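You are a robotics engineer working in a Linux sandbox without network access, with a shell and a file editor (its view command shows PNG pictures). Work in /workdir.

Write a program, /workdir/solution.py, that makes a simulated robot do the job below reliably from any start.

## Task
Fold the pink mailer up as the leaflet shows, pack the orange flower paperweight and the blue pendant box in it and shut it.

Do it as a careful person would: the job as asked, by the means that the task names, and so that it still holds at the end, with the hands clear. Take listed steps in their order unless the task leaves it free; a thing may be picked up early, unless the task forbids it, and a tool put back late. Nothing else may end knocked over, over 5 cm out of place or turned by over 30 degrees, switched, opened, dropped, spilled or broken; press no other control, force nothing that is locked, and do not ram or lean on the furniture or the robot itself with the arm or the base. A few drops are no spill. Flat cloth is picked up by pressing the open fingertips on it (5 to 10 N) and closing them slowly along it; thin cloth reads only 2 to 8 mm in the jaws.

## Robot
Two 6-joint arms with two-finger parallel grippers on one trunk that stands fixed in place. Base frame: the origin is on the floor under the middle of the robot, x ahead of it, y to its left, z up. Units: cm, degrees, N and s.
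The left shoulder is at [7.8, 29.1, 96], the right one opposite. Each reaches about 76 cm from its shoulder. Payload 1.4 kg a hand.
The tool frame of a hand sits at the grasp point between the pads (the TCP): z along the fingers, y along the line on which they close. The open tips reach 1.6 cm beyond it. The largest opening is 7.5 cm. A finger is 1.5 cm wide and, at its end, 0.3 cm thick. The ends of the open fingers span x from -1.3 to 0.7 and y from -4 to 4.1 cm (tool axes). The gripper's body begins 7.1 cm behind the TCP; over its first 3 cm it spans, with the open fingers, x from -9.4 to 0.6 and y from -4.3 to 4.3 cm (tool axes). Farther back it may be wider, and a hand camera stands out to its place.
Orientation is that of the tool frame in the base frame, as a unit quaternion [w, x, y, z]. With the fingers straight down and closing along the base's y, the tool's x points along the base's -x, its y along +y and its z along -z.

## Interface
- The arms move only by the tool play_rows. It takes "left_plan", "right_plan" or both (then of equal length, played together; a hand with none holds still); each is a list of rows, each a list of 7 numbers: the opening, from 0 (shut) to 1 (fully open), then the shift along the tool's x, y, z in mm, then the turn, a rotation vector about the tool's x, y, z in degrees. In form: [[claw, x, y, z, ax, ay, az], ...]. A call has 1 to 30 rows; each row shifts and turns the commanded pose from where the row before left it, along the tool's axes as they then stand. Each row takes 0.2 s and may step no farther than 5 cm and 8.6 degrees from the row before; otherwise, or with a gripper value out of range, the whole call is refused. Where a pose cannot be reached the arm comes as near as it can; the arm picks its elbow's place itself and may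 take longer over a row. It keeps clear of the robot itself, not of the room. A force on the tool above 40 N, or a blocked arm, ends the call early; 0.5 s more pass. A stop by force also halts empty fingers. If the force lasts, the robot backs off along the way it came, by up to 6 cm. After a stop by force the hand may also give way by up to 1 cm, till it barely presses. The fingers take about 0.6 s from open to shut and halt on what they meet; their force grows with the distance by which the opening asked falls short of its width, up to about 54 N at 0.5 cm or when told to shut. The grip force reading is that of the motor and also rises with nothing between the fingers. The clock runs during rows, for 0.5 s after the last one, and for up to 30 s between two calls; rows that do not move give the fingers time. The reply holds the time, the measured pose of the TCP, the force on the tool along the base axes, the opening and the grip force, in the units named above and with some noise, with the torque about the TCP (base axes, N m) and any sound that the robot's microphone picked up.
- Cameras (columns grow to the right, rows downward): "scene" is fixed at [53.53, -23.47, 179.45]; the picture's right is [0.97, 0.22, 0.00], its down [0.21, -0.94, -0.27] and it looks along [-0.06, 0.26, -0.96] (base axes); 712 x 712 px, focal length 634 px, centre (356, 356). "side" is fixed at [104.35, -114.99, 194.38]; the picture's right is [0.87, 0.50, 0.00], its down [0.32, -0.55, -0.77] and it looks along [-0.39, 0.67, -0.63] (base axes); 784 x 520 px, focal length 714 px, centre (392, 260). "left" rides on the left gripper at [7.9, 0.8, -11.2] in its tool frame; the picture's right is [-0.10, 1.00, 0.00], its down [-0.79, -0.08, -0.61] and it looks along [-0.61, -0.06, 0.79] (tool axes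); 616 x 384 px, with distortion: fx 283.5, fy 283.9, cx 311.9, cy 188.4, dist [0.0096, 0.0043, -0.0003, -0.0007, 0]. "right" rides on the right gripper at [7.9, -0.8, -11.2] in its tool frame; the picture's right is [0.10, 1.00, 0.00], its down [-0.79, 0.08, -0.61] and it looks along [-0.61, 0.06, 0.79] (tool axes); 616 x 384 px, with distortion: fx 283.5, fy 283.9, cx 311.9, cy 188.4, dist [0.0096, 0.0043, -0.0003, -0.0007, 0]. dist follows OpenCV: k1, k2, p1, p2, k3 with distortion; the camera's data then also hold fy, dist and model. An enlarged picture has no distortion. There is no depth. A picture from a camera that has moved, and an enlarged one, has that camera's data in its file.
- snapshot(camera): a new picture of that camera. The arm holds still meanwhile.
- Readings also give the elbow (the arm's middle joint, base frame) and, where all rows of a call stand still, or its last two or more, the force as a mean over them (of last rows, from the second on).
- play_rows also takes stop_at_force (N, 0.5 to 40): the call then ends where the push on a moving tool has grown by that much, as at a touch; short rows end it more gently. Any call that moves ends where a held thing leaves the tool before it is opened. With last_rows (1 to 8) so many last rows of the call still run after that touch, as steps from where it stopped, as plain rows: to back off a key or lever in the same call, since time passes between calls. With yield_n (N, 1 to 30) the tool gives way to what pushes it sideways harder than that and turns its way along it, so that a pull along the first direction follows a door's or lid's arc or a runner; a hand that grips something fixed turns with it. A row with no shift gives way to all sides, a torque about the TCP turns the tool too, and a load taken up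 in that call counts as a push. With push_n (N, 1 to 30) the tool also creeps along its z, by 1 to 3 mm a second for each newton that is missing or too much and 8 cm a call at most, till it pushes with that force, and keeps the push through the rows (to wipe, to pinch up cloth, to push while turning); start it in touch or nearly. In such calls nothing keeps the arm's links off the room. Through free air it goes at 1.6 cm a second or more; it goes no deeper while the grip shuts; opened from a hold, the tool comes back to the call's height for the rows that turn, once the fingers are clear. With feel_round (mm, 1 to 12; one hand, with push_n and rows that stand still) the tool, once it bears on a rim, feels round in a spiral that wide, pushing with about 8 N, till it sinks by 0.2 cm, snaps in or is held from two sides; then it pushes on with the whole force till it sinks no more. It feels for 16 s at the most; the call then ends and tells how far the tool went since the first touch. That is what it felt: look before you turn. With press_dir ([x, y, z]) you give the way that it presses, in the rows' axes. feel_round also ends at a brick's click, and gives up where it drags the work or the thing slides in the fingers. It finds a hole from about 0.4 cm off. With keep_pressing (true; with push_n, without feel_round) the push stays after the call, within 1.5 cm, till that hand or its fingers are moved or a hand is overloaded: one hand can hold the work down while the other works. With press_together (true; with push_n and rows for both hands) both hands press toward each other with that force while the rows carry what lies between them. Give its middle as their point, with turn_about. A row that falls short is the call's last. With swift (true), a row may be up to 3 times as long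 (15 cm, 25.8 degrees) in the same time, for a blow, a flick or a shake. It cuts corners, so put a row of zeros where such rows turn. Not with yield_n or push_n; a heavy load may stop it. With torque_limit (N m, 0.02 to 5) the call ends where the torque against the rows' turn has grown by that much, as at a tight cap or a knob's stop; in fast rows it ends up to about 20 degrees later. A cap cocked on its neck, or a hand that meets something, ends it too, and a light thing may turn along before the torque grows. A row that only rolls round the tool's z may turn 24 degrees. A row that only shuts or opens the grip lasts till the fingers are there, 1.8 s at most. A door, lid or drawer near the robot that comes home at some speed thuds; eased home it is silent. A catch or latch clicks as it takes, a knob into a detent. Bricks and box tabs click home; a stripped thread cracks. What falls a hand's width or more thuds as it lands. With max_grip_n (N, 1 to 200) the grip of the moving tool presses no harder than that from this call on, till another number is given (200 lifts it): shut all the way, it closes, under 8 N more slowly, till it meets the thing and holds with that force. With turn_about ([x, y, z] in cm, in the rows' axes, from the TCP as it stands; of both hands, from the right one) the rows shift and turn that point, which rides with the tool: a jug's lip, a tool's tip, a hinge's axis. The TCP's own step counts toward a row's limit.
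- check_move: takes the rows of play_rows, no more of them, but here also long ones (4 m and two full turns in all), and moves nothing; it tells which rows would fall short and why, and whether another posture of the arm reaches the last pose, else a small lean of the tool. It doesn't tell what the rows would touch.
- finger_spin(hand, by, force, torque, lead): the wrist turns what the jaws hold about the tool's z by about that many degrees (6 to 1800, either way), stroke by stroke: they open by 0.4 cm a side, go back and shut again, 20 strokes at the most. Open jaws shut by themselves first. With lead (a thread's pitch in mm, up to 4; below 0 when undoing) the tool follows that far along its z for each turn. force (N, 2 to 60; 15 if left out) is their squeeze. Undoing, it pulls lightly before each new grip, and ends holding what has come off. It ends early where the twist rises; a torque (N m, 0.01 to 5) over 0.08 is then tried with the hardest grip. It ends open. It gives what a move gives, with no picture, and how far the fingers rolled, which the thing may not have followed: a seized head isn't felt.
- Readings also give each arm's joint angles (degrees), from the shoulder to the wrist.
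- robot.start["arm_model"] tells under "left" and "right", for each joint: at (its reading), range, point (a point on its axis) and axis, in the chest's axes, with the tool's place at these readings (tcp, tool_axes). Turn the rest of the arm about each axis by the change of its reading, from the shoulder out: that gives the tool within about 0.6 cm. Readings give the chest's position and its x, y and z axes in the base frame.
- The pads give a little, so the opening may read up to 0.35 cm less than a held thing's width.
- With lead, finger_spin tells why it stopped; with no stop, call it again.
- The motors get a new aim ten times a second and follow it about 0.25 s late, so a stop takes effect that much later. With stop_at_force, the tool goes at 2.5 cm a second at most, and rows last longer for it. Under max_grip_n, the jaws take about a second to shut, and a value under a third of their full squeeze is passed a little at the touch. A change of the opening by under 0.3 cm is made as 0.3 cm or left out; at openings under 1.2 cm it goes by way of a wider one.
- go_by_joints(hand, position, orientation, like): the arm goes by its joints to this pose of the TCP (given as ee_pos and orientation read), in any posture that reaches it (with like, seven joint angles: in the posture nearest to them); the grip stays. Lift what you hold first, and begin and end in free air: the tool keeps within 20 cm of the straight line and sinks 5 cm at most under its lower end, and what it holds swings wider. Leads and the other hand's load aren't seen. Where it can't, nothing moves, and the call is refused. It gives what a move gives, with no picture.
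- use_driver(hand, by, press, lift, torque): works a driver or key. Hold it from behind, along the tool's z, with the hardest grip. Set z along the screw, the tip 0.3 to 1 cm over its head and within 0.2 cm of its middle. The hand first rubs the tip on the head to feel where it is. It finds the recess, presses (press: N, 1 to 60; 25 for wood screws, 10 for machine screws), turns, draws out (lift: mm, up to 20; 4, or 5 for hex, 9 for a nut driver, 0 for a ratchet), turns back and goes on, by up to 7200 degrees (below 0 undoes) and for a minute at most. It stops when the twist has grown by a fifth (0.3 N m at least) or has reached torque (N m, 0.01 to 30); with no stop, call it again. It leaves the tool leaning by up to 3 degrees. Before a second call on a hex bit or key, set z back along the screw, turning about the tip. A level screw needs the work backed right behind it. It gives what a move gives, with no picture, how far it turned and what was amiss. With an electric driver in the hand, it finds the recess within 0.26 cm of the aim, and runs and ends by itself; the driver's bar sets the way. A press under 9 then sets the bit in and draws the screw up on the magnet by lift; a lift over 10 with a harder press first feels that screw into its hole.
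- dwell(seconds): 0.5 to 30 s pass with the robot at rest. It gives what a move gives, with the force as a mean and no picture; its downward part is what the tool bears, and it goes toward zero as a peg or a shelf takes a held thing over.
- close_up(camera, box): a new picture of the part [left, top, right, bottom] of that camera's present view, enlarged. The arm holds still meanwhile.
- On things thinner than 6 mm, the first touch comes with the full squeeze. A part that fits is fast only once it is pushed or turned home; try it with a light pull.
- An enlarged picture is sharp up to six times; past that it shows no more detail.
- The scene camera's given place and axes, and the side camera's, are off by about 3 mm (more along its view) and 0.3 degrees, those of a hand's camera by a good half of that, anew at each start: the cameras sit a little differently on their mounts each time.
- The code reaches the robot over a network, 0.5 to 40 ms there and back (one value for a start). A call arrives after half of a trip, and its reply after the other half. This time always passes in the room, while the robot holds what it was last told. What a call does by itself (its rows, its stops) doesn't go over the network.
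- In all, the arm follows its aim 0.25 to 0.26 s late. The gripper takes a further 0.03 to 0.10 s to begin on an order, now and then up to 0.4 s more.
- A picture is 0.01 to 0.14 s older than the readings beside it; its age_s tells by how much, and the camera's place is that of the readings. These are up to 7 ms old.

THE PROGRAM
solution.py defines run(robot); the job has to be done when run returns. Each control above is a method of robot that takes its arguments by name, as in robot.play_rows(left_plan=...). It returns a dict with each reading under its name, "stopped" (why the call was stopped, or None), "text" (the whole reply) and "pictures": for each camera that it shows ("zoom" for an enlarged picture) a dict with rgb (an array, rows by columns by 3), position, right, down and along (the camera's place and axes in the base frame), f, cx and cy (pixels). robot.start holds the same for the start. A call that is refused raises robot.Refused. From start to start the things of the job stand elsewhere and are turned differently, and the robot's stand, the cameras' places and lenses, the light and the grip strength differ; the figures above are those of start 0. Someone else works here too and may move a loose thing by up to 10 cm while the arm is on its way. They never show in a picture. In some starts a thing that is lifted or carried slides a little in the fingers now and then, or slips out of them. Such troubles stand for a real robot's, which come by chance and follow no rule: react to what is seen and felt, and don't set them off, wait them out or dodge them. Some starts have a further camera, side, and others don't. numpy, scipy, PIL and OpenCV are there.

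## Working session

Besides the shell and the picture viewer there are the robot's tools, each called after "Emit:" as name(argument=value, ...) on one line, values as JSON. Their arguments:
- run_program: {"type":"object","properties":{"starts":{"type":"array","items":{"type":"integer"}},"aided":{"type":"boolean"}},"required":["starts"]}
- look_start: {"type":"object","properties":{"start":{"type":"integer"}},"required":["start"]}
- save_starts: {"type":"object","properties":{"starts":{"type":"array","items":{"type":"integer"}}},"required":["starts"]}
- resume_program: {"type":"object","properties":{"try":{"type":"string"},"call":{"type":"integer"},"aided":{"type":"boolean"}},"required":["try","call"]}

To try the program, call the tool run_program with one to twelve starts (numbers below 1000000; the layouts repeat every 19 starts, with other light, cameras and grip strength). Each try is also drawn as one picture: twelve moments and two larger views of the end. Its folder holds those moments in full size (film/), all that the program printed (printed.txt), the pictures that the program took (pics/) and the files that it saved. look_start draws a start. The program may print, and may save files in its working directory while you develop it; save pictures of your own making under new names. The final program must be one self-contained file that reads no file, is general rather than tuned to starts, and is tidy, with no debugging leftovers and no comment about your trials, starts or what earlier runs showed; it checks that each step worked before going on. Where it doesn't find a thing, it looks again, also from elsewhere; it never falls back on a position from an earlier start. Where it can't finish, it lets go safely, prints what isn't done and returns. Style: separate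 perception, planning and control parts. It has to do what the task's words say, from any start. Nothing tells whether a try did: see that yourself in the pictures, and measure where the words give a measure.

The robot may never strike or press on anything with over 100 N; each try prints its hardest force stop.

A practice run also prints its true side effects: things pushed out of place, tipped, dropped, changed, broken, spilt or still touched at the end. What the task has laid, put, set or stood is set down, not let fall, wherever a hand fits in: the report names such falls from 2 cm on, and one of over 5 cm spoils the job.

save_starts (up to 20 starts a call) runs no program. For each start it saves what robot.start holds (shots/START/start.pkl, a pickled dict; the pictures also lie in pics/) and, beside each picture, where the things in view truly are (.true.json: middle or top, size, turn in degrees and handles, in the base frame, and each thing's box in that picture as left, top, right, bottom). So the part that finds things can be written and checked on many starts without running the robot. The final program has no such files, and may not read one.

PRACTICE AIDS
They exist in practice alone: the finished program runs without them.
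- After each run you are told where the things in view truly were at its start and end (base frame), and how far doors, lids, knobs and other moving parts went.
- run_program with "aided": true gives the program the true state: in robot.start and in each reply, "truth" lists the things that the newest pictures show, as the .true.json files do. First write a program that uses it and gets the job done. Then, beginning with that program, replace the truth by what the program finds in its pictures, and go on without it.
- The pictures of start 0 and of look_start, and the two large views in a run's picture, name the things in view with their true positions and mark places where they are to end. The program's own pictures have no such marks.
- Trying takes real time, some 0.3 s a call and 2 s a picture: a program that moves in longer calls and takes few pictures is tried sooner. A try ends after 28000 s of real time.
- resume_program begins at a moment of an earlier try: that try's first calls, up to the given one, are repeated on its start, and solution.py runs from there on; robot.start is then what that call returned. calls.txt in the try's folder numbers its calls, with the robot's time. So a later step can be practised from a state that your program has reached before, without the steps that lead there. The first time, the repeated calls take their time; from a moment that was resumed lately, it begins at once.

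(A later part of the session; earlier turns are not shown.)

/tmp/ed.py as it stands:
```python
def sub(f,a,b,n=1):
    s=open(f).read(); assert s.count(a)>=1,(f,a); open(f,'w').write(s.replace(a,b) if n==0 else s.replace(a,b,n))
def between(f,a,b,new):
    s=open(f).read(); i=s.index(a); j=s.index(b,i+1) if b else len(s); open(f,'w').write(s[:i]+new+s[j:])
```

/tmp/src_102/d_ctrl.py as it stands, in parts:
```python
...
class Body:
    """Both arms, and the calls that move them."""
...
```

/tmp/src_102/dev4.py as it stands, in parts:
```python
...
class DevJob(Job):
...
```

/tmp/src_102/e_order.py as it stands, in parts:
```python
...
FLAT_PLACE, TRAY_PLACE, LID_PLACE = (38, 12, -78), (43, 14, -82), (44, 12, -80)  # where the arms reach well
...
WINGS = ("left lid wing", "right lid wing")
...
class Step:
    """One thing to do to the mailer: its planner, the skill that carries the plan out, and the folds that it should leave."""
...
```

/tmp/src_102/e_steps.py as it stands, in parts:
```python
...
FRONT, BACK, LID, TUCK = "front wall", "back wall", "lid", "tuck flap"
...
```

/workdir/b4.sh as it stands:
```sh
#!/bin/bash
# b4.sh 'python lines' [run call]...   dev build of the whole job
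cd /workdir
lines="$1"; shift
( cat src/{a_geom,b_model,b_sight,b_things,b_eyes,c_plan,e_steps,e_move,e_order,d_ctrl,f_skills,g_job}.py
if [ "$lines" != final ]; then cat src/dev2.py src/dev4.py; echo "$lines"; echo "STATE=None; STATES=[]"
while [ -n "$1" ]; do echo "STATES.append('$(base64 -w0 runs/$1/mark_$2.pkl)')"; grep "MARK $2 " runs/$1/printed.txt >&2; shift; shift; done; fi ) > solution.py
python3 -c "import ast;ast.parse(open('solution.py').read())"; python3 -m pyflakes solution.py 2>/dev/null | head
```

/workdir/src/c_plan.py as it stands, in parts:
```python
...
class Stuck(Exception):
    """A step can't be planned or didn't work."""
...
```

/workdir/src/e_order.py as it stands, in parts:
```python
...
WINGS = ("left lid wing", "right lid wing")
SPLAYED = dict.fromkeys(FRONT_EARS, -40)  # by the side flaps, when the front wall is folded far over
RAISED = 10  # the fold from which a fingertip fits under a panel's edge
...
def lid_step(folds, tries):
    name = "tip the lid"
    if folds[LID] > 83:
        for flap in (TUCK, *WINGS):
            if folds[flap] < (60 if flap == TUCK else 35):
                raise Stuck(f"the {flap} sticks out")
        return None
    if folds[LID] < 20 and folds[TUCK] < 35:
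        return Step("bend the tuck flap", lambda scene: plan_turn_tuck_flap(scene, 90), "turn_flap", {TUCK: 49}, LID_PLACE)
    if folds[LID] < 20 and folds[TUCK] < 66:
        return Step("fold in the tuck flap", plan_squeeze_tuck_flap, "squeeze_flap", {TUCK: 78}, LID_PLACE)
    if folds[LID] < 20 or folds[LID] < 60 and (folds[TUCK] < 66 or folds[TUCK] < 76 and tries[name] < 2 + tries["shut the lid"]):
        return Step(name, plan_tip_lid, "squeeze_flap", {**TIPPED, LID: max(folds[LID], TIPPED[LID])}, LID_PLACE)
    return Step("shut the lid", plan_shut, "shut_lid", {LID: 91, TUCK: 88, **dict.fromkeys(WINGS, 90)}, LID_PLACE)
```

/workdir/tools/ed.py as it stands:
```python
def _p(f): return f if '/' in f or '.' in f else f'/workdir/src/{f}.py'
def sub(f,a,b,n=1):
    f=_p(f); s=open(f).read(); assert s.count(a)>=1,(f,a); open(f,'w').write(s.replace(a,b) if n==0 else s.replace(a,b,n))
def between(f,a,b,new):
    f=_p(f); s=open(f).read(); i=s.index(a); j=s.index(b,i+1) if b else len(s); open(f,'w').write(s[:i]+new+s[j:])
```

View /workdir/pics/m.png

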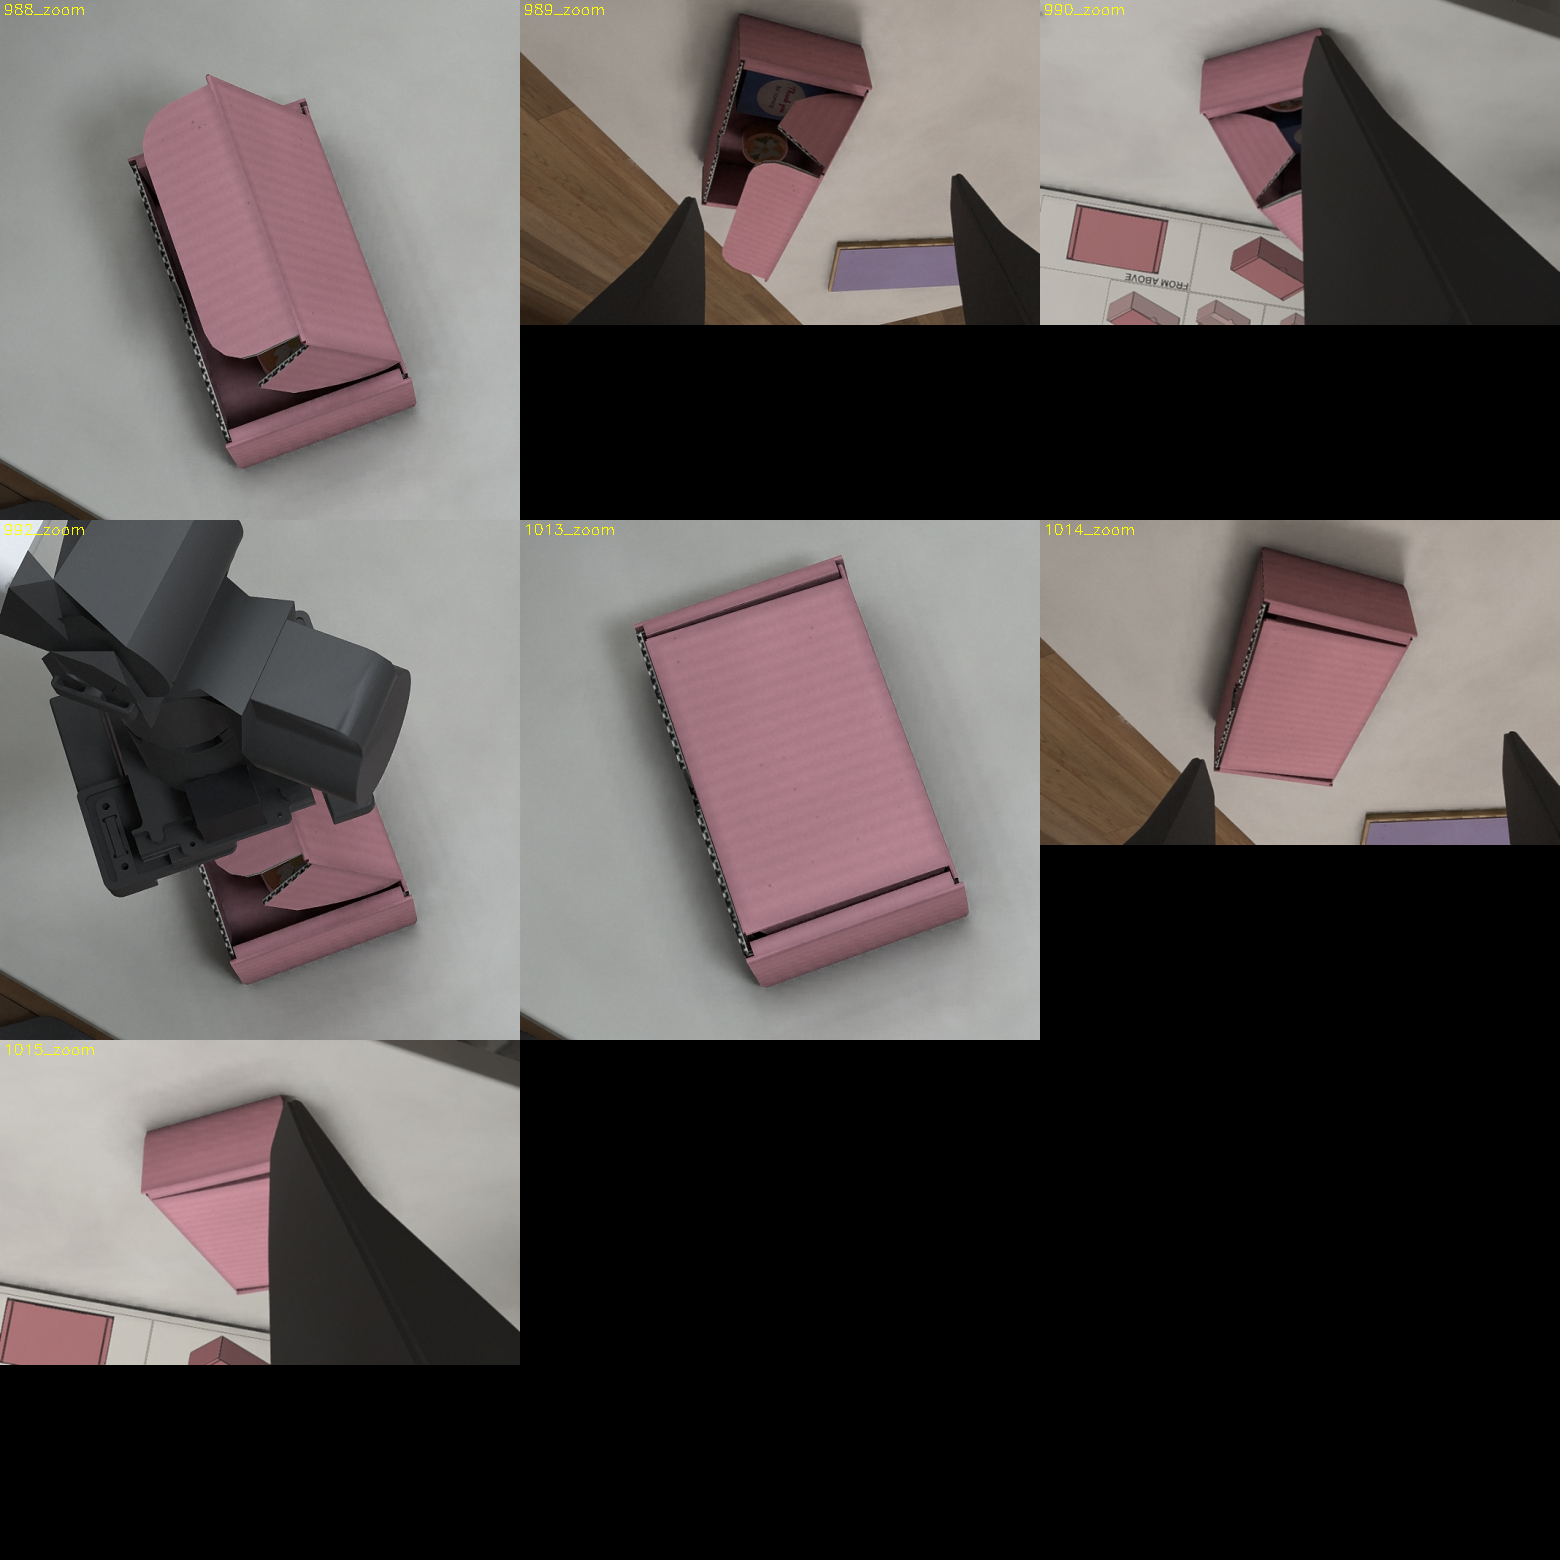

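```bash
cd /workdir && for d in runs/094_* runs/097_*; do echo -n "$d "; grep -a "^LOOK" $d/printed.txt | tail -1 | grep -o " L=[0-9.-]*\| TF=[0-9.-]*" | tr '\n' ' '; echo -n "|"; grep -a "^TRUE" $d/printed.txt | tail -1 | cut -d'|' -f1 | grep -o " L=[0-9.-]*\| TF=[0-9.-]*" | tr '\n' ' '; echo; done; grep -a "^LOOK" runs/097_start57/printed.txt | tail -1; sed -n '/^def fold_options/,$p' src/b_sight.py | cut -c1-200
```

```text
runs/094_start47  L=93  TF=84 | L=91  TF=88 
runs/094_start49  L=91  TF=104 | L=91  TF=88 
runs/094_start50  L=3 |
runs/094_start51  L=90  TF=85 | L=90  TF=89 
runs/094_start52  L=89  TF=85 | L=90  TF=89 
runs/094_start53  L=107  TF=5 | L=26  TF=86 
runs/094_start54  L=93  TF=83 | L=91  TF=88 
runs/094_start55 | L=-2 
runs/094_start56  L=-1 | L=-1 
runs/094_start62  L=91  TF=123 | L=91  TF=88 
runs/094_start64  L=92  TF=83 | L=91  TF=89 
runs/097_start57  L=92  TF=122 | L=91  TF=88 
runs/097_start58  L=90  TF=116 | L=91  TF=88 
runs/097_start59  L=91  TF=84 | L=91  TF=88 
runs/097_start60 |
runs/097_start61  L=91  TF=122 | L=91  TF=88 
runs/097_start63  L=91  TF=84 | L=91  TF=88 
runs/097_start65  L=-2 | L=-1 
runs/097_start67  L=92  TF=84 | L=90  TF=89 
runs/097_start69  L=93  TF=83 | L=91  TF=88 
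runs/097_start72  L=91  TF=85 | L=91  TF=89 
runs/097_start74 |
runs/097_start75  L=91  TF=112 | L=91  TF=88 
LOOK [ 43.71  12.91 -85.44] FW=90 BW=92 L=92 TF=122 RFE=88 RBE=88 ROW=91 RWT=89 RIW=99 RLW=74 LFE=117 LBE=88 LOW=90 LWT=88 LIW=102 LLW=67 cpu 15.6
def fold_options(mailer, panel):
    """The folds that a panel may have, each with those that may go with it."""
    lowest = 0 if PANELS[panel][0] == "base" else -52 if "ear" in panel or panel == "lid" else -12
    for angle in np.arange(lowest, 121, 2 if panel in ("back wall", "lid") else 4):
        yield {panel: angle}
        if panel == "lid" and 60 < angle < 88:
            yield {panel: angle, "tuck flap": np.interp(angle, [60, 68, 91], [107, 102, 88])}
        if "outer wall" in panel and angle < 70:
            yield from (dict(zip(carried_by(panel), (angle, *folds))) for folds in ((0, 25), (55, 36)))


def search_fold(views, mailer, panel):
    """The mailer with a panel so folded that it, and what hangs on it, matches the views best."""

    def likeness(state):
        support = sum(Edges(state, view, 0.25, PANELS if panel == "lid" else carried_by(panel)).support + 0.6 * cover(view, state) for view in views)
        return support - sum(abs(state.folds[name] - mailer.folds[name]) for name in PANELS) / 30

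    return max((mailer.folded(folds) for folds in fold_options(mailer, panel)), key=likeness)


def is_covered(view, mailer, panel):
    points = rim_points(mailer, RIM_PANELS == list(PANELS).index(panel))[0]
    return view.read(view.hidden, view.project(points[None]), 1).mean() > 0.5


def ill_fitting(views, mailer):
    """The panels whose borders aren't where the views should show them."""
    edges = [Edges(mailer, view, 0.3) for view in views]
    matches, panels = np.concatenate([e.matches for e in edges]), np.concatenate([RIM_PANELS[e.which] for e in edges])
    return [name for k, name in enumerate(PANELS) if k and (panels == k).sum() > 8 and matches[panels == k].mean() < 0.3]


def fit_mailer(above, others, mailer, doubtful=()):
    """The mailer as views show it, from a guess that may be far out at the folds of the doubtful panels."""
    mailer = fit_place(above, mailer)
    others = [aimed(view, mailer, 0.5, (0.8, 0.5, 0.3)) for view in others]
    for panel in doubtful:
        mailer = search_fold((above, *others), mailer, panel)
    spreads = [0.5, 0.5, 2] + [6 if name in doubtful else 2.5 for name in PANELS][1:]

    def model(x):
        state, twists = nudged(mailer, x[:len(spreads)]), x[len(spreads):].reshape(-1, 3)
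        return [(state, above)] + [(state, panned(view, twist)) for view, twist in zip(others, twists)]

    fitted = model(adjust(model, spreads + [0.3] * 3 * len(others), (0.6, 0.45, 0.3, 0.2, 0.2)))
    mailer, views = fitted[0][0], [view for _, view in fitted]
    more = [panel for panel in ill_fitting(views, mailer) if panel not in doubtful]
    return fit_mailer(above, views[1:], mailer, [panel for panel in PANELS if panel in (*doubtful, *more)]) if more else mailer


def agreement(view, mailer, reach=0.3):
    """The share of the mailer's borders that a view shows in their places, and their number."""
    matches = Edges(mailer, view, reach).matches
    return matches.sum() / (len(matches) + 5), len(matches)
```

```bash
cd /workdir && ./py <<'E'
from ed import *
sub('e_order','''                raise Stuck(f"the {flap} sticks out")
        return None
''','''                raise Stuck(f"the {flap} sticks out")
        if folds[LID] > 88.5 or tries["press the lid home"] == 2:
            return None
        return Step("press the lid home", plan_shut, "shut_lid", SHUT, LID_PLACE)
''')
sub('e_order','''"shut_lid", {LID: 91, TUCK: 88, **dict.fromkeys(WINGS, 90)}, LID_PLACE)''','''"shut_lid", SHUT, LID_PLACE)''')
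sub('e_order','''SPLAYED = ''','''SHUT = {LID: 91, TUCK: 88, **dict.fromkeys(WINGS, 90)}
SPLAYED = ''')
E
cat > /tmp/lines.py <<'E'
_att=DevJob.attempt
def _attempt(s,step,e=False):
    global TRACE
    TRACE=('sweep',) if s.at==2 else ('shut_lid',) if s.at==8 else ()
    s.cnt=getattr(s,'cnt',Counter()); s.cnt[step.name]+=1
    _att(s,step,e)
    if getattr(s.hands,'short',0) and s.at==5 or s.cnt[step.name]>=4: raise Enough
DevJob.attempt=_attempt
_play=Body.play
def _pl(s,*a,**k):
    try: return _play(s,*a,**k)
    except Stuck as e:
        if 'short' in str(e): s.short=1; print('SHORT at',s.robot.n)
        raise
Body.play=_pl
E
./b4.sh 'UNTIL=0' && python3 tools/off2.py 9 | tail -3 && python3 tools/dry.py 9 3 && tail -1 /tmp/dry_9.txt /tmp/dry_3.txt; grep -h -A1 "paperweight\|pendant" /tmp/dry_9.txt /tmp/dry_3.txt;  ./b4.sh "$(cat /tmp/lines.py)"
```

```text
cpu 16.7
  orange flower paperweight left 18  cpu 1
   carried to [42.4  18.19 74.3 ] lean 48.0
  blue pendant box right 26  cpu 4
   carried to [45.  0. 74.] lean 36.0
  blue pendant box left 11  cpu 0
   carried to [41.93 24.37 74.3 ] lean 32.0
--
  orange flower paperweight right 9  cpu 1
   carried to [43.76 10.77 74.3 ] lean 32.0
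  blue pendant box right 19  cpu 0
   carried to [42.89 16.91 74.3 ] lean 32.0
tail: option used in invalid context -- 1
```

Emit:
run_program(starts=[76,81,83,84,77,79,60], aided=true)

```text
start 76: the program ran to its end; ended at 1505 s after 857 calls; force stops 0; side effects: none; picture: runs/103_start76/film.png
truly, at the start (base frame, cm): pink mailer middle [39.1, 13.8, 74.1], turned -58.0 degrees; orange flower paperweight middle [53.4, -9.9, 76.2], turned -124.0 degrees; pink mailer inside top [39.4, 14.0, 74.3], turned -58.0 degrees; blue pendant box middle [62.1, -15.8, 76.1], turned -119.0 degrees; pink mailer left outer wall middle [33.0, 23.5, 74.1], turned to -0.0 degrees (shut 90.0, open 0.0); pink mailer left back ear middle [39.9, 26.9, 74.1], turned to 0.0 degrees (shut 90.0, open 0.0); pink mailer left wall top middle [31.4, 26.0, 74.1], turned to -0.0 degrees (shut 90.0, open 0.0); pink mailer back wall middle [45.7, 17.9, 74.1], turned to -0.0 degrees (shut 90.0, open 0.0); pink mailer left inner wall middle [29.9, 28.5, 74.1], turned to -0.0 degrees (shut 90.0, open 0.0); pink mailer left front ear middle [26.9, 18.8, 74.1], turned to -0.0 degrees (shut 90.0, open 0.0); pink mailer left lid wing middle [47.1, 30.1, 74.1], turned to 0.0 degrees (shut 90.0, open 0.0); pink mailer front wall middle [32.5, 9.6, 74.1], turned to 0.0 degrees (shut 90.0, open 0.0); pink mailer lid middle [52.2, 21.9, 74.1], turned to -0.0 degrees (shut 90.0, open 0.0); pink mailer right back ear middle [51.2, 8.7, 74.1], turned to 0.0 degrees (shut 90.0, open 0.0); pink mailer right outer wall middle [45.2, 4.0, 74.1], turned to -0.0 degrees (shut 90.0, open 0.0); pink mailer tuck flap middle [58.3, 25.8, 74.1], turned to -0.0 degrees (shut 90.0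, open 0.0)
truly, at the end (base frame, cm): pink mailer middle [42.2, 12.7, 74.1], turned -84.0 degrees; orange flower paperweight middle [42.9, 9.2, 75.4], turned -107.0 degrees; pink mailer inside top [42.6, 12.7, 74.3], turned -84.0 degrees; blue pendant box middle [42.2, 15.7, 75.3], turned -82.0 degrees; pink mailer left wall top middle [41.3, 21.1, 79.5], turned to 80.8 degrees (shut 90.0, open 0.0); pink mailer left front ear middle [38.3, 20.8, 76.7], turned to 89.4 degrees (shut 90.0, open 0.0); pink mailer left lid wing middle [41.4, 20.3, 77.4], turned to 89.8 degrees (shut 90.0, open 0.0); pink mailer left outer wall middle [41.2, 21.5, 76.8], turned to 89.5 degrees (shut 90.0, open 0.0); pink mailer left inner wall middle [41.3, 20.7, 77.0], turned to 98.4 degrees (shut 90.0, open 0.0); pink mailer left back ear middle [44.1, 21.4, 76.6], turned to 89.5 degrees (shut 90.0, open 0.0); pink mailer lid middle [42.2, 12.7, 79.3], turned to 90.2 degrees (shut 90.0, open 0.0); pink mailer tuck flap middle [37.3, 12.1, 76.9], turned to 89.3 degrees (shut 90.0, open 0.0); pink mailer front wall middle [37.0, 12.1, 76.8], turned to 89.3 degrees (shut 90.0, open 0.0); pink mailer back wall middle [47.2, 13.2, 76.8], turned to 91.1 degrees (shut 90.0, open 0.0); mailer leaflet middle [61.1, 44.1, 87.3], turned -34.0 degrees; pink mailer right wall top middle [43.1, 4.2, 79.5], turned to 79.6 degrees (shut 90.0, open 0.0)
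truly, parts that move: pink mailer left outer wall turns from 90 (shut) to 0 (open) degrees: -0 at the start, -0.1 to 90.5 on the way, 89.5 at the end; pink mailer left back ear turns from 90 (shut) to 0 (open) degrees: 0 at the start, 0 to 151 on the way, 89.5 at the end; pink mailer left wall top turns from 90 (shut) to 0 (open) degrees: -0 at the start, -0 to 96.6 on the way, 80.8 at the end; pink mailer back wall turns from 90 (shut) to 0 (open) degrees: -0 at the start, -0.5 to 91.5 on the way, 91.1 at the end; pink mailer left inner wall turns from 90 (shut) to 0 (open) degrees: -0 at the start, -0.1 to 108.7 on the way, 98.4 at the end; pink mailer left front ear turns from 90 (shut) to 0 (open) degrees: -0 at the start, -72.8 to 149.8 on the way, 89.4 at the end; pink mailer left lid wing turns from 90 (shut) to 0 (open) degrees: 0 at the start, -0.1 to 150.8 on the way, 89.8 at the end; pink mailer front wall turns from 90 (shut) to 0 (open) degrees: 0 at the start, 0 to 159.1 on the way, 89.3 at the end
00 RLW=62 LFE=90 LBE=89 LOW=90 LWT=80 LIW=99 LLW=90 | err [0.14 0.17 0.48] RWT=9 LWT=-4 LIW=15
MARK 729  stage 7 t 0 real 2291
STEP fold in the right lid wing call 729
  plan right 18
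   in_place [ 0.    0.03 -0.03] 0.93 111
LOOK [ 41.98  13.75 -80.63] FW=92 BW=91 L=-1 RFE=92 RBE=91 ROW=90 RWT=88 RIW=99 RLW=93 LFE=88 LBE=88 LOW=89 LWT=76 LIW=114 LLW=90 cpu 3.3
TRUE [ 41.8  13.5 -81. ] FW=91 BW=90 RFE=90 RBE=90 ROW=90 RWT=80 RIW=100 RLW=92 LFE=90 LBE=89 LOW=90 LWT=80 LIW=99 LLW=90 | err [0.18 0.25 0.37] RWT=9 LWT=-4 LIW=16
MARK 754  stage 7 t 0 real 2410
STAGE tuck the lid in
STEP bend the tuck flap call 754
  plan right 22
   in_place [ 0.    0.03 -0.03] 0.92 123
LOOK [ 42.17  13.85 -82.65] FW=91 BW=91 L=-2 TF=45 RFE=92 RBE=91 ROW=91 RWT=89 RIW=99 RLW=93 LFE=88 LBE=88 LOW=89 LWT=76 LIW=115 LLW=90 cpu 4.1
TRUE [ 42.   13.6 -83. ] FW=91 BW=90 L=-1 TF=44 RFE=90 RBE=90 ROW=90 RWT=80 RIW=100 RLW=92 LFE=89 LBE=89 LOW=90 LWT=81 LIW=98 LLW=90 | err [0.17 0.25 0.35] RWT=9 LWT=-5 LIW=16
MARK 776  stage 8 t 0 real 2518
STEP fold in the tuck flap call 776
  plan left 2
   in_place [0.01 0.01 0.  ] 0.94 179
LOOK [ 42.39  13.61 -82.3 ] FW=91 BW=91 TF=83 RFE=92 RBE=91 ROW=91 RWT=89 RIW=99 RLW=93 LFE=88 LBE=88 LOW=90 LWT=76 LIW=115 LLW=90 cpu 3.3
TRUE [ 42.2  13.4 -83. ] FW=91 BW=90 TF=81 RFE=90 RBE=89 ROW=90 RWT=80 RIW=100 RLW=92 LFE=89 LBE=89 LOW=90 LWT=81 LIW=98 LLW=90 | err [0.19 0.21 0.7 ] RWT=9 LWT=-5 LIW=17
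MARK 792  stage 8 t 0 real 2572
STEP tip the lid call 792
  plan left 8
   in_place [0.01 0.01 0.08] 0.93 126
TEXT 802 ['stopped in row 2 (left hand): the held thing left the tool; the commanded pose is now the measured one']
LOOK [ 42.    12.85 -82.77] FW=91 BW=91 L=31 TF=84 RFE=92 RBE=91 ROW=92 RWT=89 RIW=99 RLW=92 LFE=88 LBE=88 LOW=90 LWT=76 LIW=115 LLW=90 cpu 11.4
TRUE [ 41.8  12.6 -83. ] FW=91 BW=91 L=31 TF=82 RFE=90 RBE=90 ROW=90 RWT=80 RIW=100 RLW=92 LFE=90 LBE=90 LOW=90 LWT=81 LIW=98 LLW=90 | err [0.2  0.25 0.23] RWT=9 LWT=-5 LIW=17
MARK 811  stage 8 t 0 real 2655
STEP shut the lid call 811
  plan left 0
   in_place [-0.02  0.01  0.07] 0.87 35
LOOK [ 42.34  12.95 -83.49] FW=90 BW=92 L=89 TF=117 RFE=88 RBE=91 ROW=91 RWT=89 RIW=99 RLW=73 LFE=88 LBE=88 LOW=90 LWT=76 LIW=116 LLW=64 cpu 13.1
TRUE [ 42.2  12.7 -84. ] FW=89 BW=91 L=90 TF=89 RFE=89 RBE=90 ROW=90 RWT=80 RIW=100 RLW=92 LFE=89 LBE=90 LOW=90 LWT=81 LIW=98 LLW=90 | err [0.14 0.25 0.51] TF=27 RWT=10 RLW=-18 LWT=-5 LIW=17 LLW=-26
MARK 857  stage 8 t 0 real 2761

start 81: the program ran to its end; ended at 852 s after 486 calls; force stops 1, the hardest at 41 N; side effects: none; picture: runs/103_start81/film.png
truly, at the start (base frame, cm): pink mailer middle [34.5, 20.2, 74.2], turned -128.0 degrees; orange flower paperweight middle [35.7, -9.7, 76.2], turned -130.0 degrees; pink mailer inside top [34.8, 20.0, 74.3], turned -128.0 degrees; blue pendant box middle [43.7, -16.4, 76.1], turned -125.0 degrees; purple gift board middle [40.3, -13.5, 74.5], turned -130.0 degrees; pink mailer right outer wall middle [27.5, 11.1, 74.2], turned to -0.0 degrees (shut 90.0, open 0.0); pink mailer right front ear middle [21.9, 16.4, 74.2], turned to -0.0 degrees (shut 90.0, open 0.0); pink mailer front wall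 middle [28.3, 24.9, 74.2], turned to -0.0 degrees (shut 90.0, open 0.0); pink mailer right wall top middle [25.7, 8.7, 74.2], turned to -0.0 degrees (shut 90.0, open 0.0); pink mailer right lid wing middle [40.9, 3.1, 74.2], turned to 0.0 degrees (shut 90.0, open 0.0); pink mailer right back ear middle [34.0, 7.0, 74.2], turned to -0.0 degrees (shut 90.0, open 0.0); pink mailer right inner wall middle [23.9, 6.4, 74.2], turned to -0.0 degrees (shut 90.0, open 0.0); pink mailer back wall middle [40.7, 15.4, 74.2], turned to 0.0 degrees (shut 90.0, open 0.0); pink mailer left front ear middle [34.9, 33.4, 74.2], turned to -0.0 degrees (shut 90.0, open 0.0); pink mailer left outer wall middle [41.5, 29.3, 74.2], turned to 0.0 degrees (shut 90.0, open 0.0); pink mailer lid middle [46.7, 10.8, 74.1], turned to -0.0 degrees (shut 90.0, open 0.0)
truly, at the end (base frame, cm): pink mailer middle [37.8, 15.5, 74.1], turned -68.0 degrees; orange flower paperweight middle [35.7, -9.7, 76.2], turned -130.0 degrees; pink mailer inside top [38.2, 15.6, 74.3], turned -68.0 degrees; blue pendant box middle [43.7, -16.4, 76.1], turned -125.0 degrees; pink mailer left lid wing middle [40.3, 26.9, 84.4], turned to 0.1 degrees (shut 90.0, open 0.0); pink mailer tuck flap middle [44.9, 18.4, 91.5], turned to -0.0 degrees (shut 90.0, open 0.0); pink mailer lid middle [44.0, 18.0, 84.3], turned to -0.5 degrees (shut 90.0, open 0.0); pink mailer left inner wall middle [31.3, 31.4, 75.2], turned to 21.9 degrees (shut 90.0, open 0.0); pink mailer left front ear middle [31.6, 22.4, 76.8], turned to 82.5 degrees (shut 90.0, open 0.0); pink mailer left back ear middle [37.7, 24.5, 76.9], turned to 92.1 degrees (shut 90.0, open 0.0); pink mailer left wall top middle [32.3, 28.9, 74.2], turned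 to 0.6 degrees (shut 90.0, open 0.0); pink mailer left outer wall middle [33.5, 26.1, 74.2], turned to 0.4 degrees (shut 90.0, open 0.0); pink mailer front wall middle [32.9, 13.4, 76.8], turned to 86.2 degrees (shut 90.0, open 0.0); pink mailer back wall middle [42.9, 17.6, 76.8], turned to 82.1 degrees (shut 90.0, open 0.0); pink mailer right lid wing middle [47.5, 9.0, 84.4], turned to 4.9 degrees (shut 90.0, open 0.0); purple gift board middle [40.3, -13.5, 74.5], turned -130.0 degrees
truly, parts that move: pink mailer right outer wall turns from 90 (shut) to 0 (open) degrees: -0 at the start, -0.1 to 91.1 on the way, 89.5 at the end; pink mailer right front ear turns from 90 (shut) to 0 (open) degrees: -0 at the start, -32.3 to 158.6 on the way, 89.4 at the end; pink mailer front wall turns from 90 (shut) to 0 (open) degrees: -0 at the start, -0 to 147.8 on the way, 86.2 at the end; pink mailer right wall top turns from 90 (shut) to 0 (open) degrees: -0 at the start, -0.1 to 96.5 on the way, 79.9 at the end; pink mailer right lid wing turns from 90 (shut) to 0 (open) degrees: 0 at the start, 0 to 22.6 on the way, 4.9 at the end; pink mailer right back ear turns from 90 (shut) to 0 (open) degrees: -0 at the start, -0 to 152.1 on the way, 89.8 at the end; pink mailer right inner wall turns from 90 (shut) to 0 (open) degrees: -0 at the start, -0 to 111.6 on the way, 99.1 at the end; pink mailer back wall turns from 90 (shut) to 0 (open) degrees: 0 at the start, -0.2 to 87.5 on the way, 82.1 at the end
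8 -70.54] FW=87 BW=40 L=-2 TF=1 RFE=-15 RBE=27 RIW=19 RLW=2 LFE=-15 LOW=-1 LIW=21 LLW=2 cpu 2.5
TRUE [ 39.8  18.2 -71. ] FW=87 BW=40 RFE=-15 RBE=28 RIW=20 LFE=-15 LIW=22 | err [0.16 0.18 0.46] 
MARK 280  stage 4 t 0 real 801
STEP fold in the left front ear call 280
  plan left 10
   in_place [ 0.   -0.01  0.05] 0.88 240
LOOK [ 39.75  18.17 -70.94] FW=87 BW=39 L=-2 TF=1 RFE=-15 RBE=27 RIW=19 RLW=1 LFE=92 LOW=-1 LIW=21 LLW=2 cpu 2.8
TRUE [ 39.6  18.  -71. ] FW=86 BW=39 RFE=-15 RBE=28 RIW=20 LFE=89 LIW=22 | err [0.15 0.17 0.06] LFE=3
MARK 313  stage 4 t 0 real 904
STEP fold in the right front ear call 313
  plan right 4
   in_place [-0.01 -0.02  0.05] 0.88 320
LOOK [ 40.06  18.2  -71.56] FW=86 BW=39 L=-2 TF=1 RFE=95 RBE=27 RIW=19 RLW=1 LFE=92 LOW=-1 LIW=22 LLW=2 cpu 2.7
TRUE [ 39.9  18.  -72. ] FW=85 BW=39 RFE=95 RBE=28 RIW=20 LFE=89 LIW=22 | err [0.16 0.2  0.44] LFE=3
MARK 345  stage 4 t 0 real 1016
STEP fold in the right back ear call 345
  plan right 9
   in_place [-0.   -0.01  0.05] 0.88 357
LOOK [ 40.14  18.15 -71.53] FW=85 BW=37 L=-2 TF=1 RFE=95 RBE=90 RIW=19 RLW=1 LFE=91 LOW=-1 LIW=22 LLW=2 cpu 2.5
TRUE [ 39.9  17.9 -72. ] FW=85 BW=36 RFE=95 RBE=90 RIW=20 LFE=89 LIW=22 | err [0.24 0.25 0.47] 
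MARK 374  stage 4 t 0 real 1086
STEP fold in the left back ear call 374
  plan left 11
   in_place [-0.   -0.    0.03] 0.87 303
LOOK [ 39.83  18.05 -71.63] FW=86 BW=38 L=-2 TF=2 RFE=95 RBE=91 RIW=19 RLW=1 LFE=91 LBE=93 LOW=-2 LIW=22 LLW=1 cpu 2.7
TRUE [ 39.6  17.8 -72. ] FW=86 BW=38 RFE=95 RBE=90 RIW=20 LFE=89 LBE=92 LIW=22 | err [0.23 0.25 0.37] 
MARK 407  stage 4 t 0 real 1199
STAGE roll in the sides
STEP roll in the right side call 407
  plan right 33
   in_place [ 0.   -0.02 -0.03] 0.85 250
TEXT 468 ['left hand out of reach, approached as far as the arm can: row 1 (row 1: the arm would meet the other arm; short by 1.2 cm and 2.0 degrees)', 'right hand out of reach, approached as far as the arm can: row 1 (row 1: the arm would meet the other arm; short by 2.8 cm and 4.0 degrees)']
SHORT at 468
Trying to roll in the right side: an arm fell short
LOOK [  30.61   26.38 -151.88] FW=87 BW=11 L=-1 TF=-2 RFE=88 RBE=104 ROW=95 RIW=16 RLW=100 LFE=92 LBE=86 LOW=104 LWT=100 LIW=24 LLW=83 cpu 29.5
TRUE [ 37.8  15.5 -68. ] FW=86 BW=82 RFE=89 RBE=90 ROW=90 RWT=80 RIW=99 RLW=5 LFE=82 LBE=92 LIW=22 | err [ -7.19  10.88 -83.88] BW=-72 RBE=15 ROW=6 RWT=-80 RIW=-83 RLW=95 LFE=10 LBE=-6 LOW=104 LWT=99 LLW=83
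MARK 486  stage 5 t 0 real 1468

start 83: the program ran to its end; ended at 1518 s after 813 calls; force stops 0; side effects: none; picture: runs/103_start83/film.png
truly, at the start (base frame, cm): pink mailer middle [48.6, 22.3, 74.2], turned -105.0 degrees; orange flower paperweight middle [45.6, -13.9, 76.2], turned -130.0 degrees; pink mailer inside top [49.0, 22.2, 74.3], turned -105.0 degrees; blue pendant box middle [53.6, -20.7, 76.1], turned -125.0 degrees; pink mailer front wall middle [41.1, 24.3, 74.2], turned to 0.0 degrees (shut 90.0, open 0.0); pink mailer right front ear middle [38.5, 13.9, 74.2], turned to -0.0 degrees (shut 90.0, open 0.0); pink mailer left front ear middle [44.0, 34.6, 74.1], turned to 0.0 degrees (shut 90.0, open 0.0); pink mailer right outer wall middle [45.7, 11.2, 74.2], turned to -0.0 degrees (shut 90.0, open 0.0); pink mailer right wall top middle [44.9, 8.3, 74.2], turned to -0.0 degrees (shut 90.0, open 0.0); pink mailer right inner wall middle [44.2, 5.5, 74.2], turned to -0.0 degrees (shut 90.0, open 0.0); pink mailer left outer wall middle [51.6, 33.4, 74.2], turned to 0.0 degrees (shut 90.0, open 0.0); pink mailer left wall top middle [52.3, 36.3, 74.2], turned to 0.0 degrees (shut 90.0, open 0.0); pink mailer back wall middle [56.2, 20.3, 74.2], turned to 0.0 degrees (shut 90.0, open 0.0); pink mailer right back ear middle [53.3, 10.0, 74.2], turned to -0.0 degrees (shut 90.0, open 0.0); pink mailer left inner wall middle [53.1, 39.1, 74.2], turned to 0.0 degrees (shut 90.0, open 0.0); pink mailer left back ear middle [58.8, 30.7, 74.2], turned to 0.0 degrees (shut 90.0, open 0.0)
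truly, at the end (base frame, cm): pink mailer middle [42.6, 13.2, 74.1], turned -82.0 degrees; orange flower paperweight middle [45.6, 10.3, 75.4], turned -67.0 degrees; pink mailer inside top [43.0, 13.2, 74.3], turned -82.0 degrees; blue pendant box middle [42.9, 16.2, 75.3], turned -81.0 degrees; pink mailer left wall top middle [41.5, 21.6, 79.5], turned to 79.4 degrees (shut 90.0, open 0.0); pink mailer left front ear middle [38.6, 21.2, 76.7], turned to 89.4 degrees (shut 90.0, open 0.0); pink mailer left outer wall middle [41.5, 22.0, 76.8], turned to 89.6 degrees (shut 90.0, open 0.0); pink mailer left lid wing middle [41.7, 20.7, 77.3], turned to 92.3 degrees (shut 90.0, open 0.0); pink mailer left inner wall middle [41.5, 21.3, 77.0], turned to 99.7 degrees (shut 90.0, open 0.0); pink mailer left back ear middle [44.3, 22.0, 76.6], turned to 89.5 degrees (shut 90.0, open 0.0); pink mailer lid middle [42.7, 13.2, 79.2], turned to 91.4 degrees (shut 90.0, open 0.0); pink mailer front wall middle [37.5, 12.5, 76.8], turned to 89.3 degrees (shut 90.0, open 0.0); pink mailer tuck flap middle [37.8, 12.5, 76.7], turned to 88.1 degrees (shut 90.0, open 0.0); pink mailer back wall middle [47.7, 13.9, 76.8], turned to 91.2 degrees (shut 90.0, open 0.0); purple gift board middle [50.2, -17.8, 74.5], turned -130.0 degrees; pink mailer right wall top middle [43.7, 4.7, 79.5], turned to 80.3 degrees (shut 90.0, open 0.0)
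truly, parts that move: pink mailer front wall turns from 90 (shut) to 0 (open) degrees: 0 at the start, 0 to 146.9 on the way, 89.3 at the end; pink mailer right front ear turns from 90 (shut) to 0 (open) degrees: -0 at the start, -27.9 to 161.2 on the way, 89.4 at the end; pink mailer left front ear turns from 90 (shut) to 0 (open) degrees: 0 at the start, -27.9 to 155.2 on the way, 89.4 at the end; pink mailer right outer wall turns from 90 (shut) to 0 (open) degrees: -0 at the start, -0.1 to 90.7 on the way, 89.6 at the end; pink mailer right wall top turns from 90 (shut) to 0 (open) degrees: -0 at the start, -0.2 to 96.5 on the way, 80.3 at the end; pink mailer right inner wall turns from 90 (shut) to 0 (open) degrees: -0 at the start, -0 to 110.7 on the way, 98.8 at the end; pink mailer left outer wall turns from 90 (shut) to 0 (open) degrees: 0 at the start, -0.1 to 90.5 on the way, 89.6 at the end; pink mailer left wall top turns from 90 (shut) to 0 (open) degrees: 0 at the start, -0.1 to 91.5 on the way, 79.4 at the end
3 LFE=90 LBE=89 LOW=90 LWT=80 LIW=100 LLW=92 | err [-0.05  0.15  0.41] RWT=9 LWT=8
MARK 674  stage 7 t 0 real 2301
STEP fold in the right lid wing call 674
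  plan right 16
   in_place [ 0.01  0.02 -0.14] 0.94 213
LOOK [ 42.7   13.69 -82.82] FW=91 BW=91 L=-2 RFE=88 RBE=88 ROW=90 RWT=89 RIW=99 RLW=92 LFE=88 LBE=88 LOW=90 LWT=88 LIW=102 LLW=92 cpu 4.1
TRUE [ 42.8  13.5 -83. ] FW=91 BW=90 RFE=90 RBE=89 ROW=90 RWT=80 RIW=99 RLW=92 LFE=90 LBE=89 LOW=90 LWT=80 LIW=100 LLW=92 | err [-0.1   0.19  0.18] RWT=9 LWT=8
MARK 699  stage 7 t 0 real 2422
STAGE tuck the lid in
STEP bend the tuck flap call 699
  plan right 22
   in_place [ 0.    0.02 -0.06] 0.93 186
LOOK [ 43.02  13.68 -84.33] FW=91 BW=91 L=-2 TF=45 RFE=88 RBE=88 ROW=90 RWT=89 RIW=99 RLW=92 LFE=88 LBE=88 LOW=90 LWT=88 LIW=103 LLW=93 cpu 4.1
TRUE [ 43.1  13.5 -84. ] FW=90 BW=90 L=-1 TF=45 RFE=90 RBE=89 ROW=90 RWT=80 RIW=99 RLW=92 LFE=90 LBE=89 LOW=90 LWT=79 LIW=100 LLW=92 | err [-0.08  0.18 -0.33] RWT=9 LWT=8
MARK 722  stage 8 t 0 real 2537
STEP fold in the tuck flap call 722
  plan left 2
   in_place [-0. -0.  0.] 0.95 277
LOOK [ 43.15  13.68 -81.47] FW=91 BW=91 L=4 TF=71 RFE=88 RBE=88 ROW=90 RWT=89 RIW=99 RLW=93 LFE=88 LBE=88 LOW=90 LWT=88 LIW=103 LLW=92 cpu 4.9
TRUE [ 43.3  13.5 -81. ] FW=90 BW=90 L=5 TF=69 RFE=90 RBE=89 ROW=90 RWT=80 RIW=99 RLW=92 LFE=90 LBE=89 LOW=90 LWT=79 LIW=100 LLW=92 | err [-0.15  0.18 -0.47] RWT=9 LWT=8 LIW=3
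MARK 739  stage 8 t 0 real 2597
STEP tip the lid call 739
  plan left 6
   in_place [0.01 0.01 0.02] 0.92 269
TEXT 749 ['stopped in row 24 (left hand): the held thing left the tool; the commanded pose is now the measured one']
LOOK [ 42.22  13.17 -83.02] FW=91 BW=92 L=25 TF=84 RFE=88 RBE=88 ROW=89 RWT=89 RIW=99 RLW=93 LFE=100 LBE=88 LOW=90 LWT=88 LIW=103 LLW=93 cpu 12.0
TRUE [ 42.3  13.  -83. ] FW=90 BW=91 L=26 TF=82 RFE=90 RBE=89 ROW=90 RWT=80 RIW=99 RLW=92 LFE=90 LBE=90 LOW=90 LWT=79 LIW=100 LLW=92 | err [-0.08  0.17 -0.02] RWT=9 LFE=10 LWT=8 LIW=3
MARK 759  stage 8 t 0 real 2674
STEP shut the lid call 759
  plan left 0
   in_place [-0.01  0.02 -0.01] 0.90 98
LOOK [ 42.53  13.37 -82.42] FW=89 BW=92 L=92 TF=84 RFE=88 RBE=88 ROW=90 RWT=90 RIW=99 RLW=72 LFE=100 LBE=88 LOW=90 LWT=87 LIW=103 LLW=67 cpu 6.6
TRUE [ 42.6  13.2 -82. ] FW=89 BW=91 L=91 TF=88 RFE=89 RBE=89 ROW=90 RWT=80 RIW=99 RLW=92 LFE=89 LBE=90 LOW=90 LWT=79 LIW=100 LLW=92 | err [-0.07  0.17 -0.42] TF=-5 RWT=9 RLW=-20 LFE=11 LWT=8 LIW=3 LLW=-25
MARK 813  stage 8 t 0 real 2783

start 84: the program ran to its end; ended at 1591 s after 867 calls; force stops 0; side effects: none; picture: runs/103_start84/film.png
truly, at the start (base frame, cm): pink mailer middle [32.8, 13.3, 74.1], turned -72.0 degrees; orange flower paperweight middle [60.9, -16.5, 76.2], turned 2.0 degrees; pink mailer inside top [33.2, 13.5, 74.3], turned -72.0 degrees; blue pendant box middle [60.5, -6.0, 76.1], turned 7.0 degrees; pink mailer left outer wall middle [29.4, 24.3, 74.1], turned to -0.0 degrees (shut 90.0, open 0.0); pink mailer left back ear middle [36.9, 25.9, 74.1], turned to 0.0 degrees (shut 90.0, open 0.0); pink mailer left wall top middle [28.5, 27.1, 74.1], turned to -0.0 degrees (shut 90.0, open 0.0); pink mailer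 back wall middle [40.3, 15.7, 74.1], turned to -0.0 degrees (shut 90.0, open 0.0); pink mailer left inner wall middle [27.6, 29.9, 74.1], turned to -0.0 degrees (shut 90.0, open 0.0); pink mailer left front ear middle [22.3, 21.3, 74.1], turned to -0.0 degrees (shut 90.0, open 0.0); pink mailer left lid wing middle [44.7, 27.2, 74.1], turned to 0.0 degrees (shut 90.0, open 0.0); pink mailer front wall middle [25.4, 11.0, 74.1], turned to 0.0 degrees (shut 90.0, open 0.0); pink mailer lid middle [47.6, 18.0, 74.1], turned to -0.0 degrees (shut 90.0, open 0.0); pink mailer right back ear middle [43.4, 5.4, 74.1], turned to 0.0 degrees (shut 90.0, open 0.0); pink mailer right outer wall middle [36.3, 2.4, 74.1], turned to -0.0 degrees (shut 90.0, open 0.0); pink mailer right front ear middle [28.8, 0.8, 74.1], turned to -0.0 degrees (shut 90.0, open 0.0)
truly, at the end (base frame, cm): pink mailer middle [41.7, 21.7, 74.1], turned -87.0 degrees; orange flower paperweight middle [41.9, 17.8, 75.4], turned 15.0 degrees; pink mailer inside top [42.1, 21.7, 74.3], turned -87.0 degrees; blue pendant box middle [41.3, 24.8, 75.3], turned -89.0 degrees; pink mailer left wall top middle [41.2, 30.2, 79.5], turned to 87.0 degrees (shut 90.0, open 0.0); pink mailer left front ear middle [38.3, 30.1, 76.7], turned to 89.4 degrees (shut 90.0, open 0.0); pink mailer left lid wing middle [41.3, 29.4, 77.3], turned to 91.2 degrees (shut 90.0, open 0.0); pink mailer lid middle [41.7, 21.7, 79.2], turned to 91.2 degrees (shut 90.0, open 0.0); pink mailer left inner wall middle [41.2, 29.8, 76.9], turned to 92.2 degrees (shut 90.0, open 0.0); pink mailer left outer wall middle [41.2, 30.6, 76.8], turned to 89.5 degrees (shut 90.0, open 0.0); pink mailer front wall middle [36.5, 21.4, 76.8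], turned to 89.3 degrees (shut 90.0, open 0.0); pink mailer tuck flap middle [36.8, 21.4, 76.7], turned to 88.3 degrees (shut 90.0, open 0.0); pink mailer left back ear middle [44.1, 30.4, 76.6], turned to 89.4 degrees (shut 90.0, open 0.0); pink mailer right wall top middle [42.1, 13.2, 79.5], turned to 81.5 degrees (shut 90.0, open 0.0); pink mailer back wall middle [46.8, 22.0, 76.8], turned to 91.1 degrees (shut 90.0, open 0.0); pink mailer right lid wing middle [42.1, 14.1, 77.3], turned to 91.0 degrees (shut 90.0, open 0.0)
truly, parts that move: pink mailer left outer wall turns from 90 (shut) to 0 (open) degrees: -0 at the start, -0.1 to 90.5 on the way, 89.5 at the end; pink mailer left back ear turns from 90 (shut) to 0 (open) degrees: 0 at the start, 0 to 152 on the way, 89.4 at the end; pink mailer left wall top turns from 90 (shut) to 0 (open) degrees: -0 at the start, -0.3 to 93.3 on the way, 87 at the end; pink mailer back wall turns from 90 (shut) to 0 (open) degrees: -0 at the start, -0.1 to 91.5 on the way, 91.1 at the end; pink mailer left inner wall turns from 90 (shut) to 0 (open) degrees: -0 at the start, -0 to 108.2 on the way, 92.2 at the end; pink mailer left front ear turns from 90 (shut) to 0 (open) degrees: -0 at the start, -72.7 to 155.7 on the way, 89.4 at the end; pink mailer left lid wing turns from 90 (shut) to 0 (open) degrees: 0 at the start, -1 to 153.2 on the way, 91.2 at the end; pink mailer front wall turns from 90 (shut) to 0 (open) degrees: 0 at the start, 0 to 159.1 on the way, 89.3 at the end
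 tuck flap call 750
   find_place [ 41.18  22.69 -87.47] cpu 5.5
  move to [ 41.18  22.69 -87.47]
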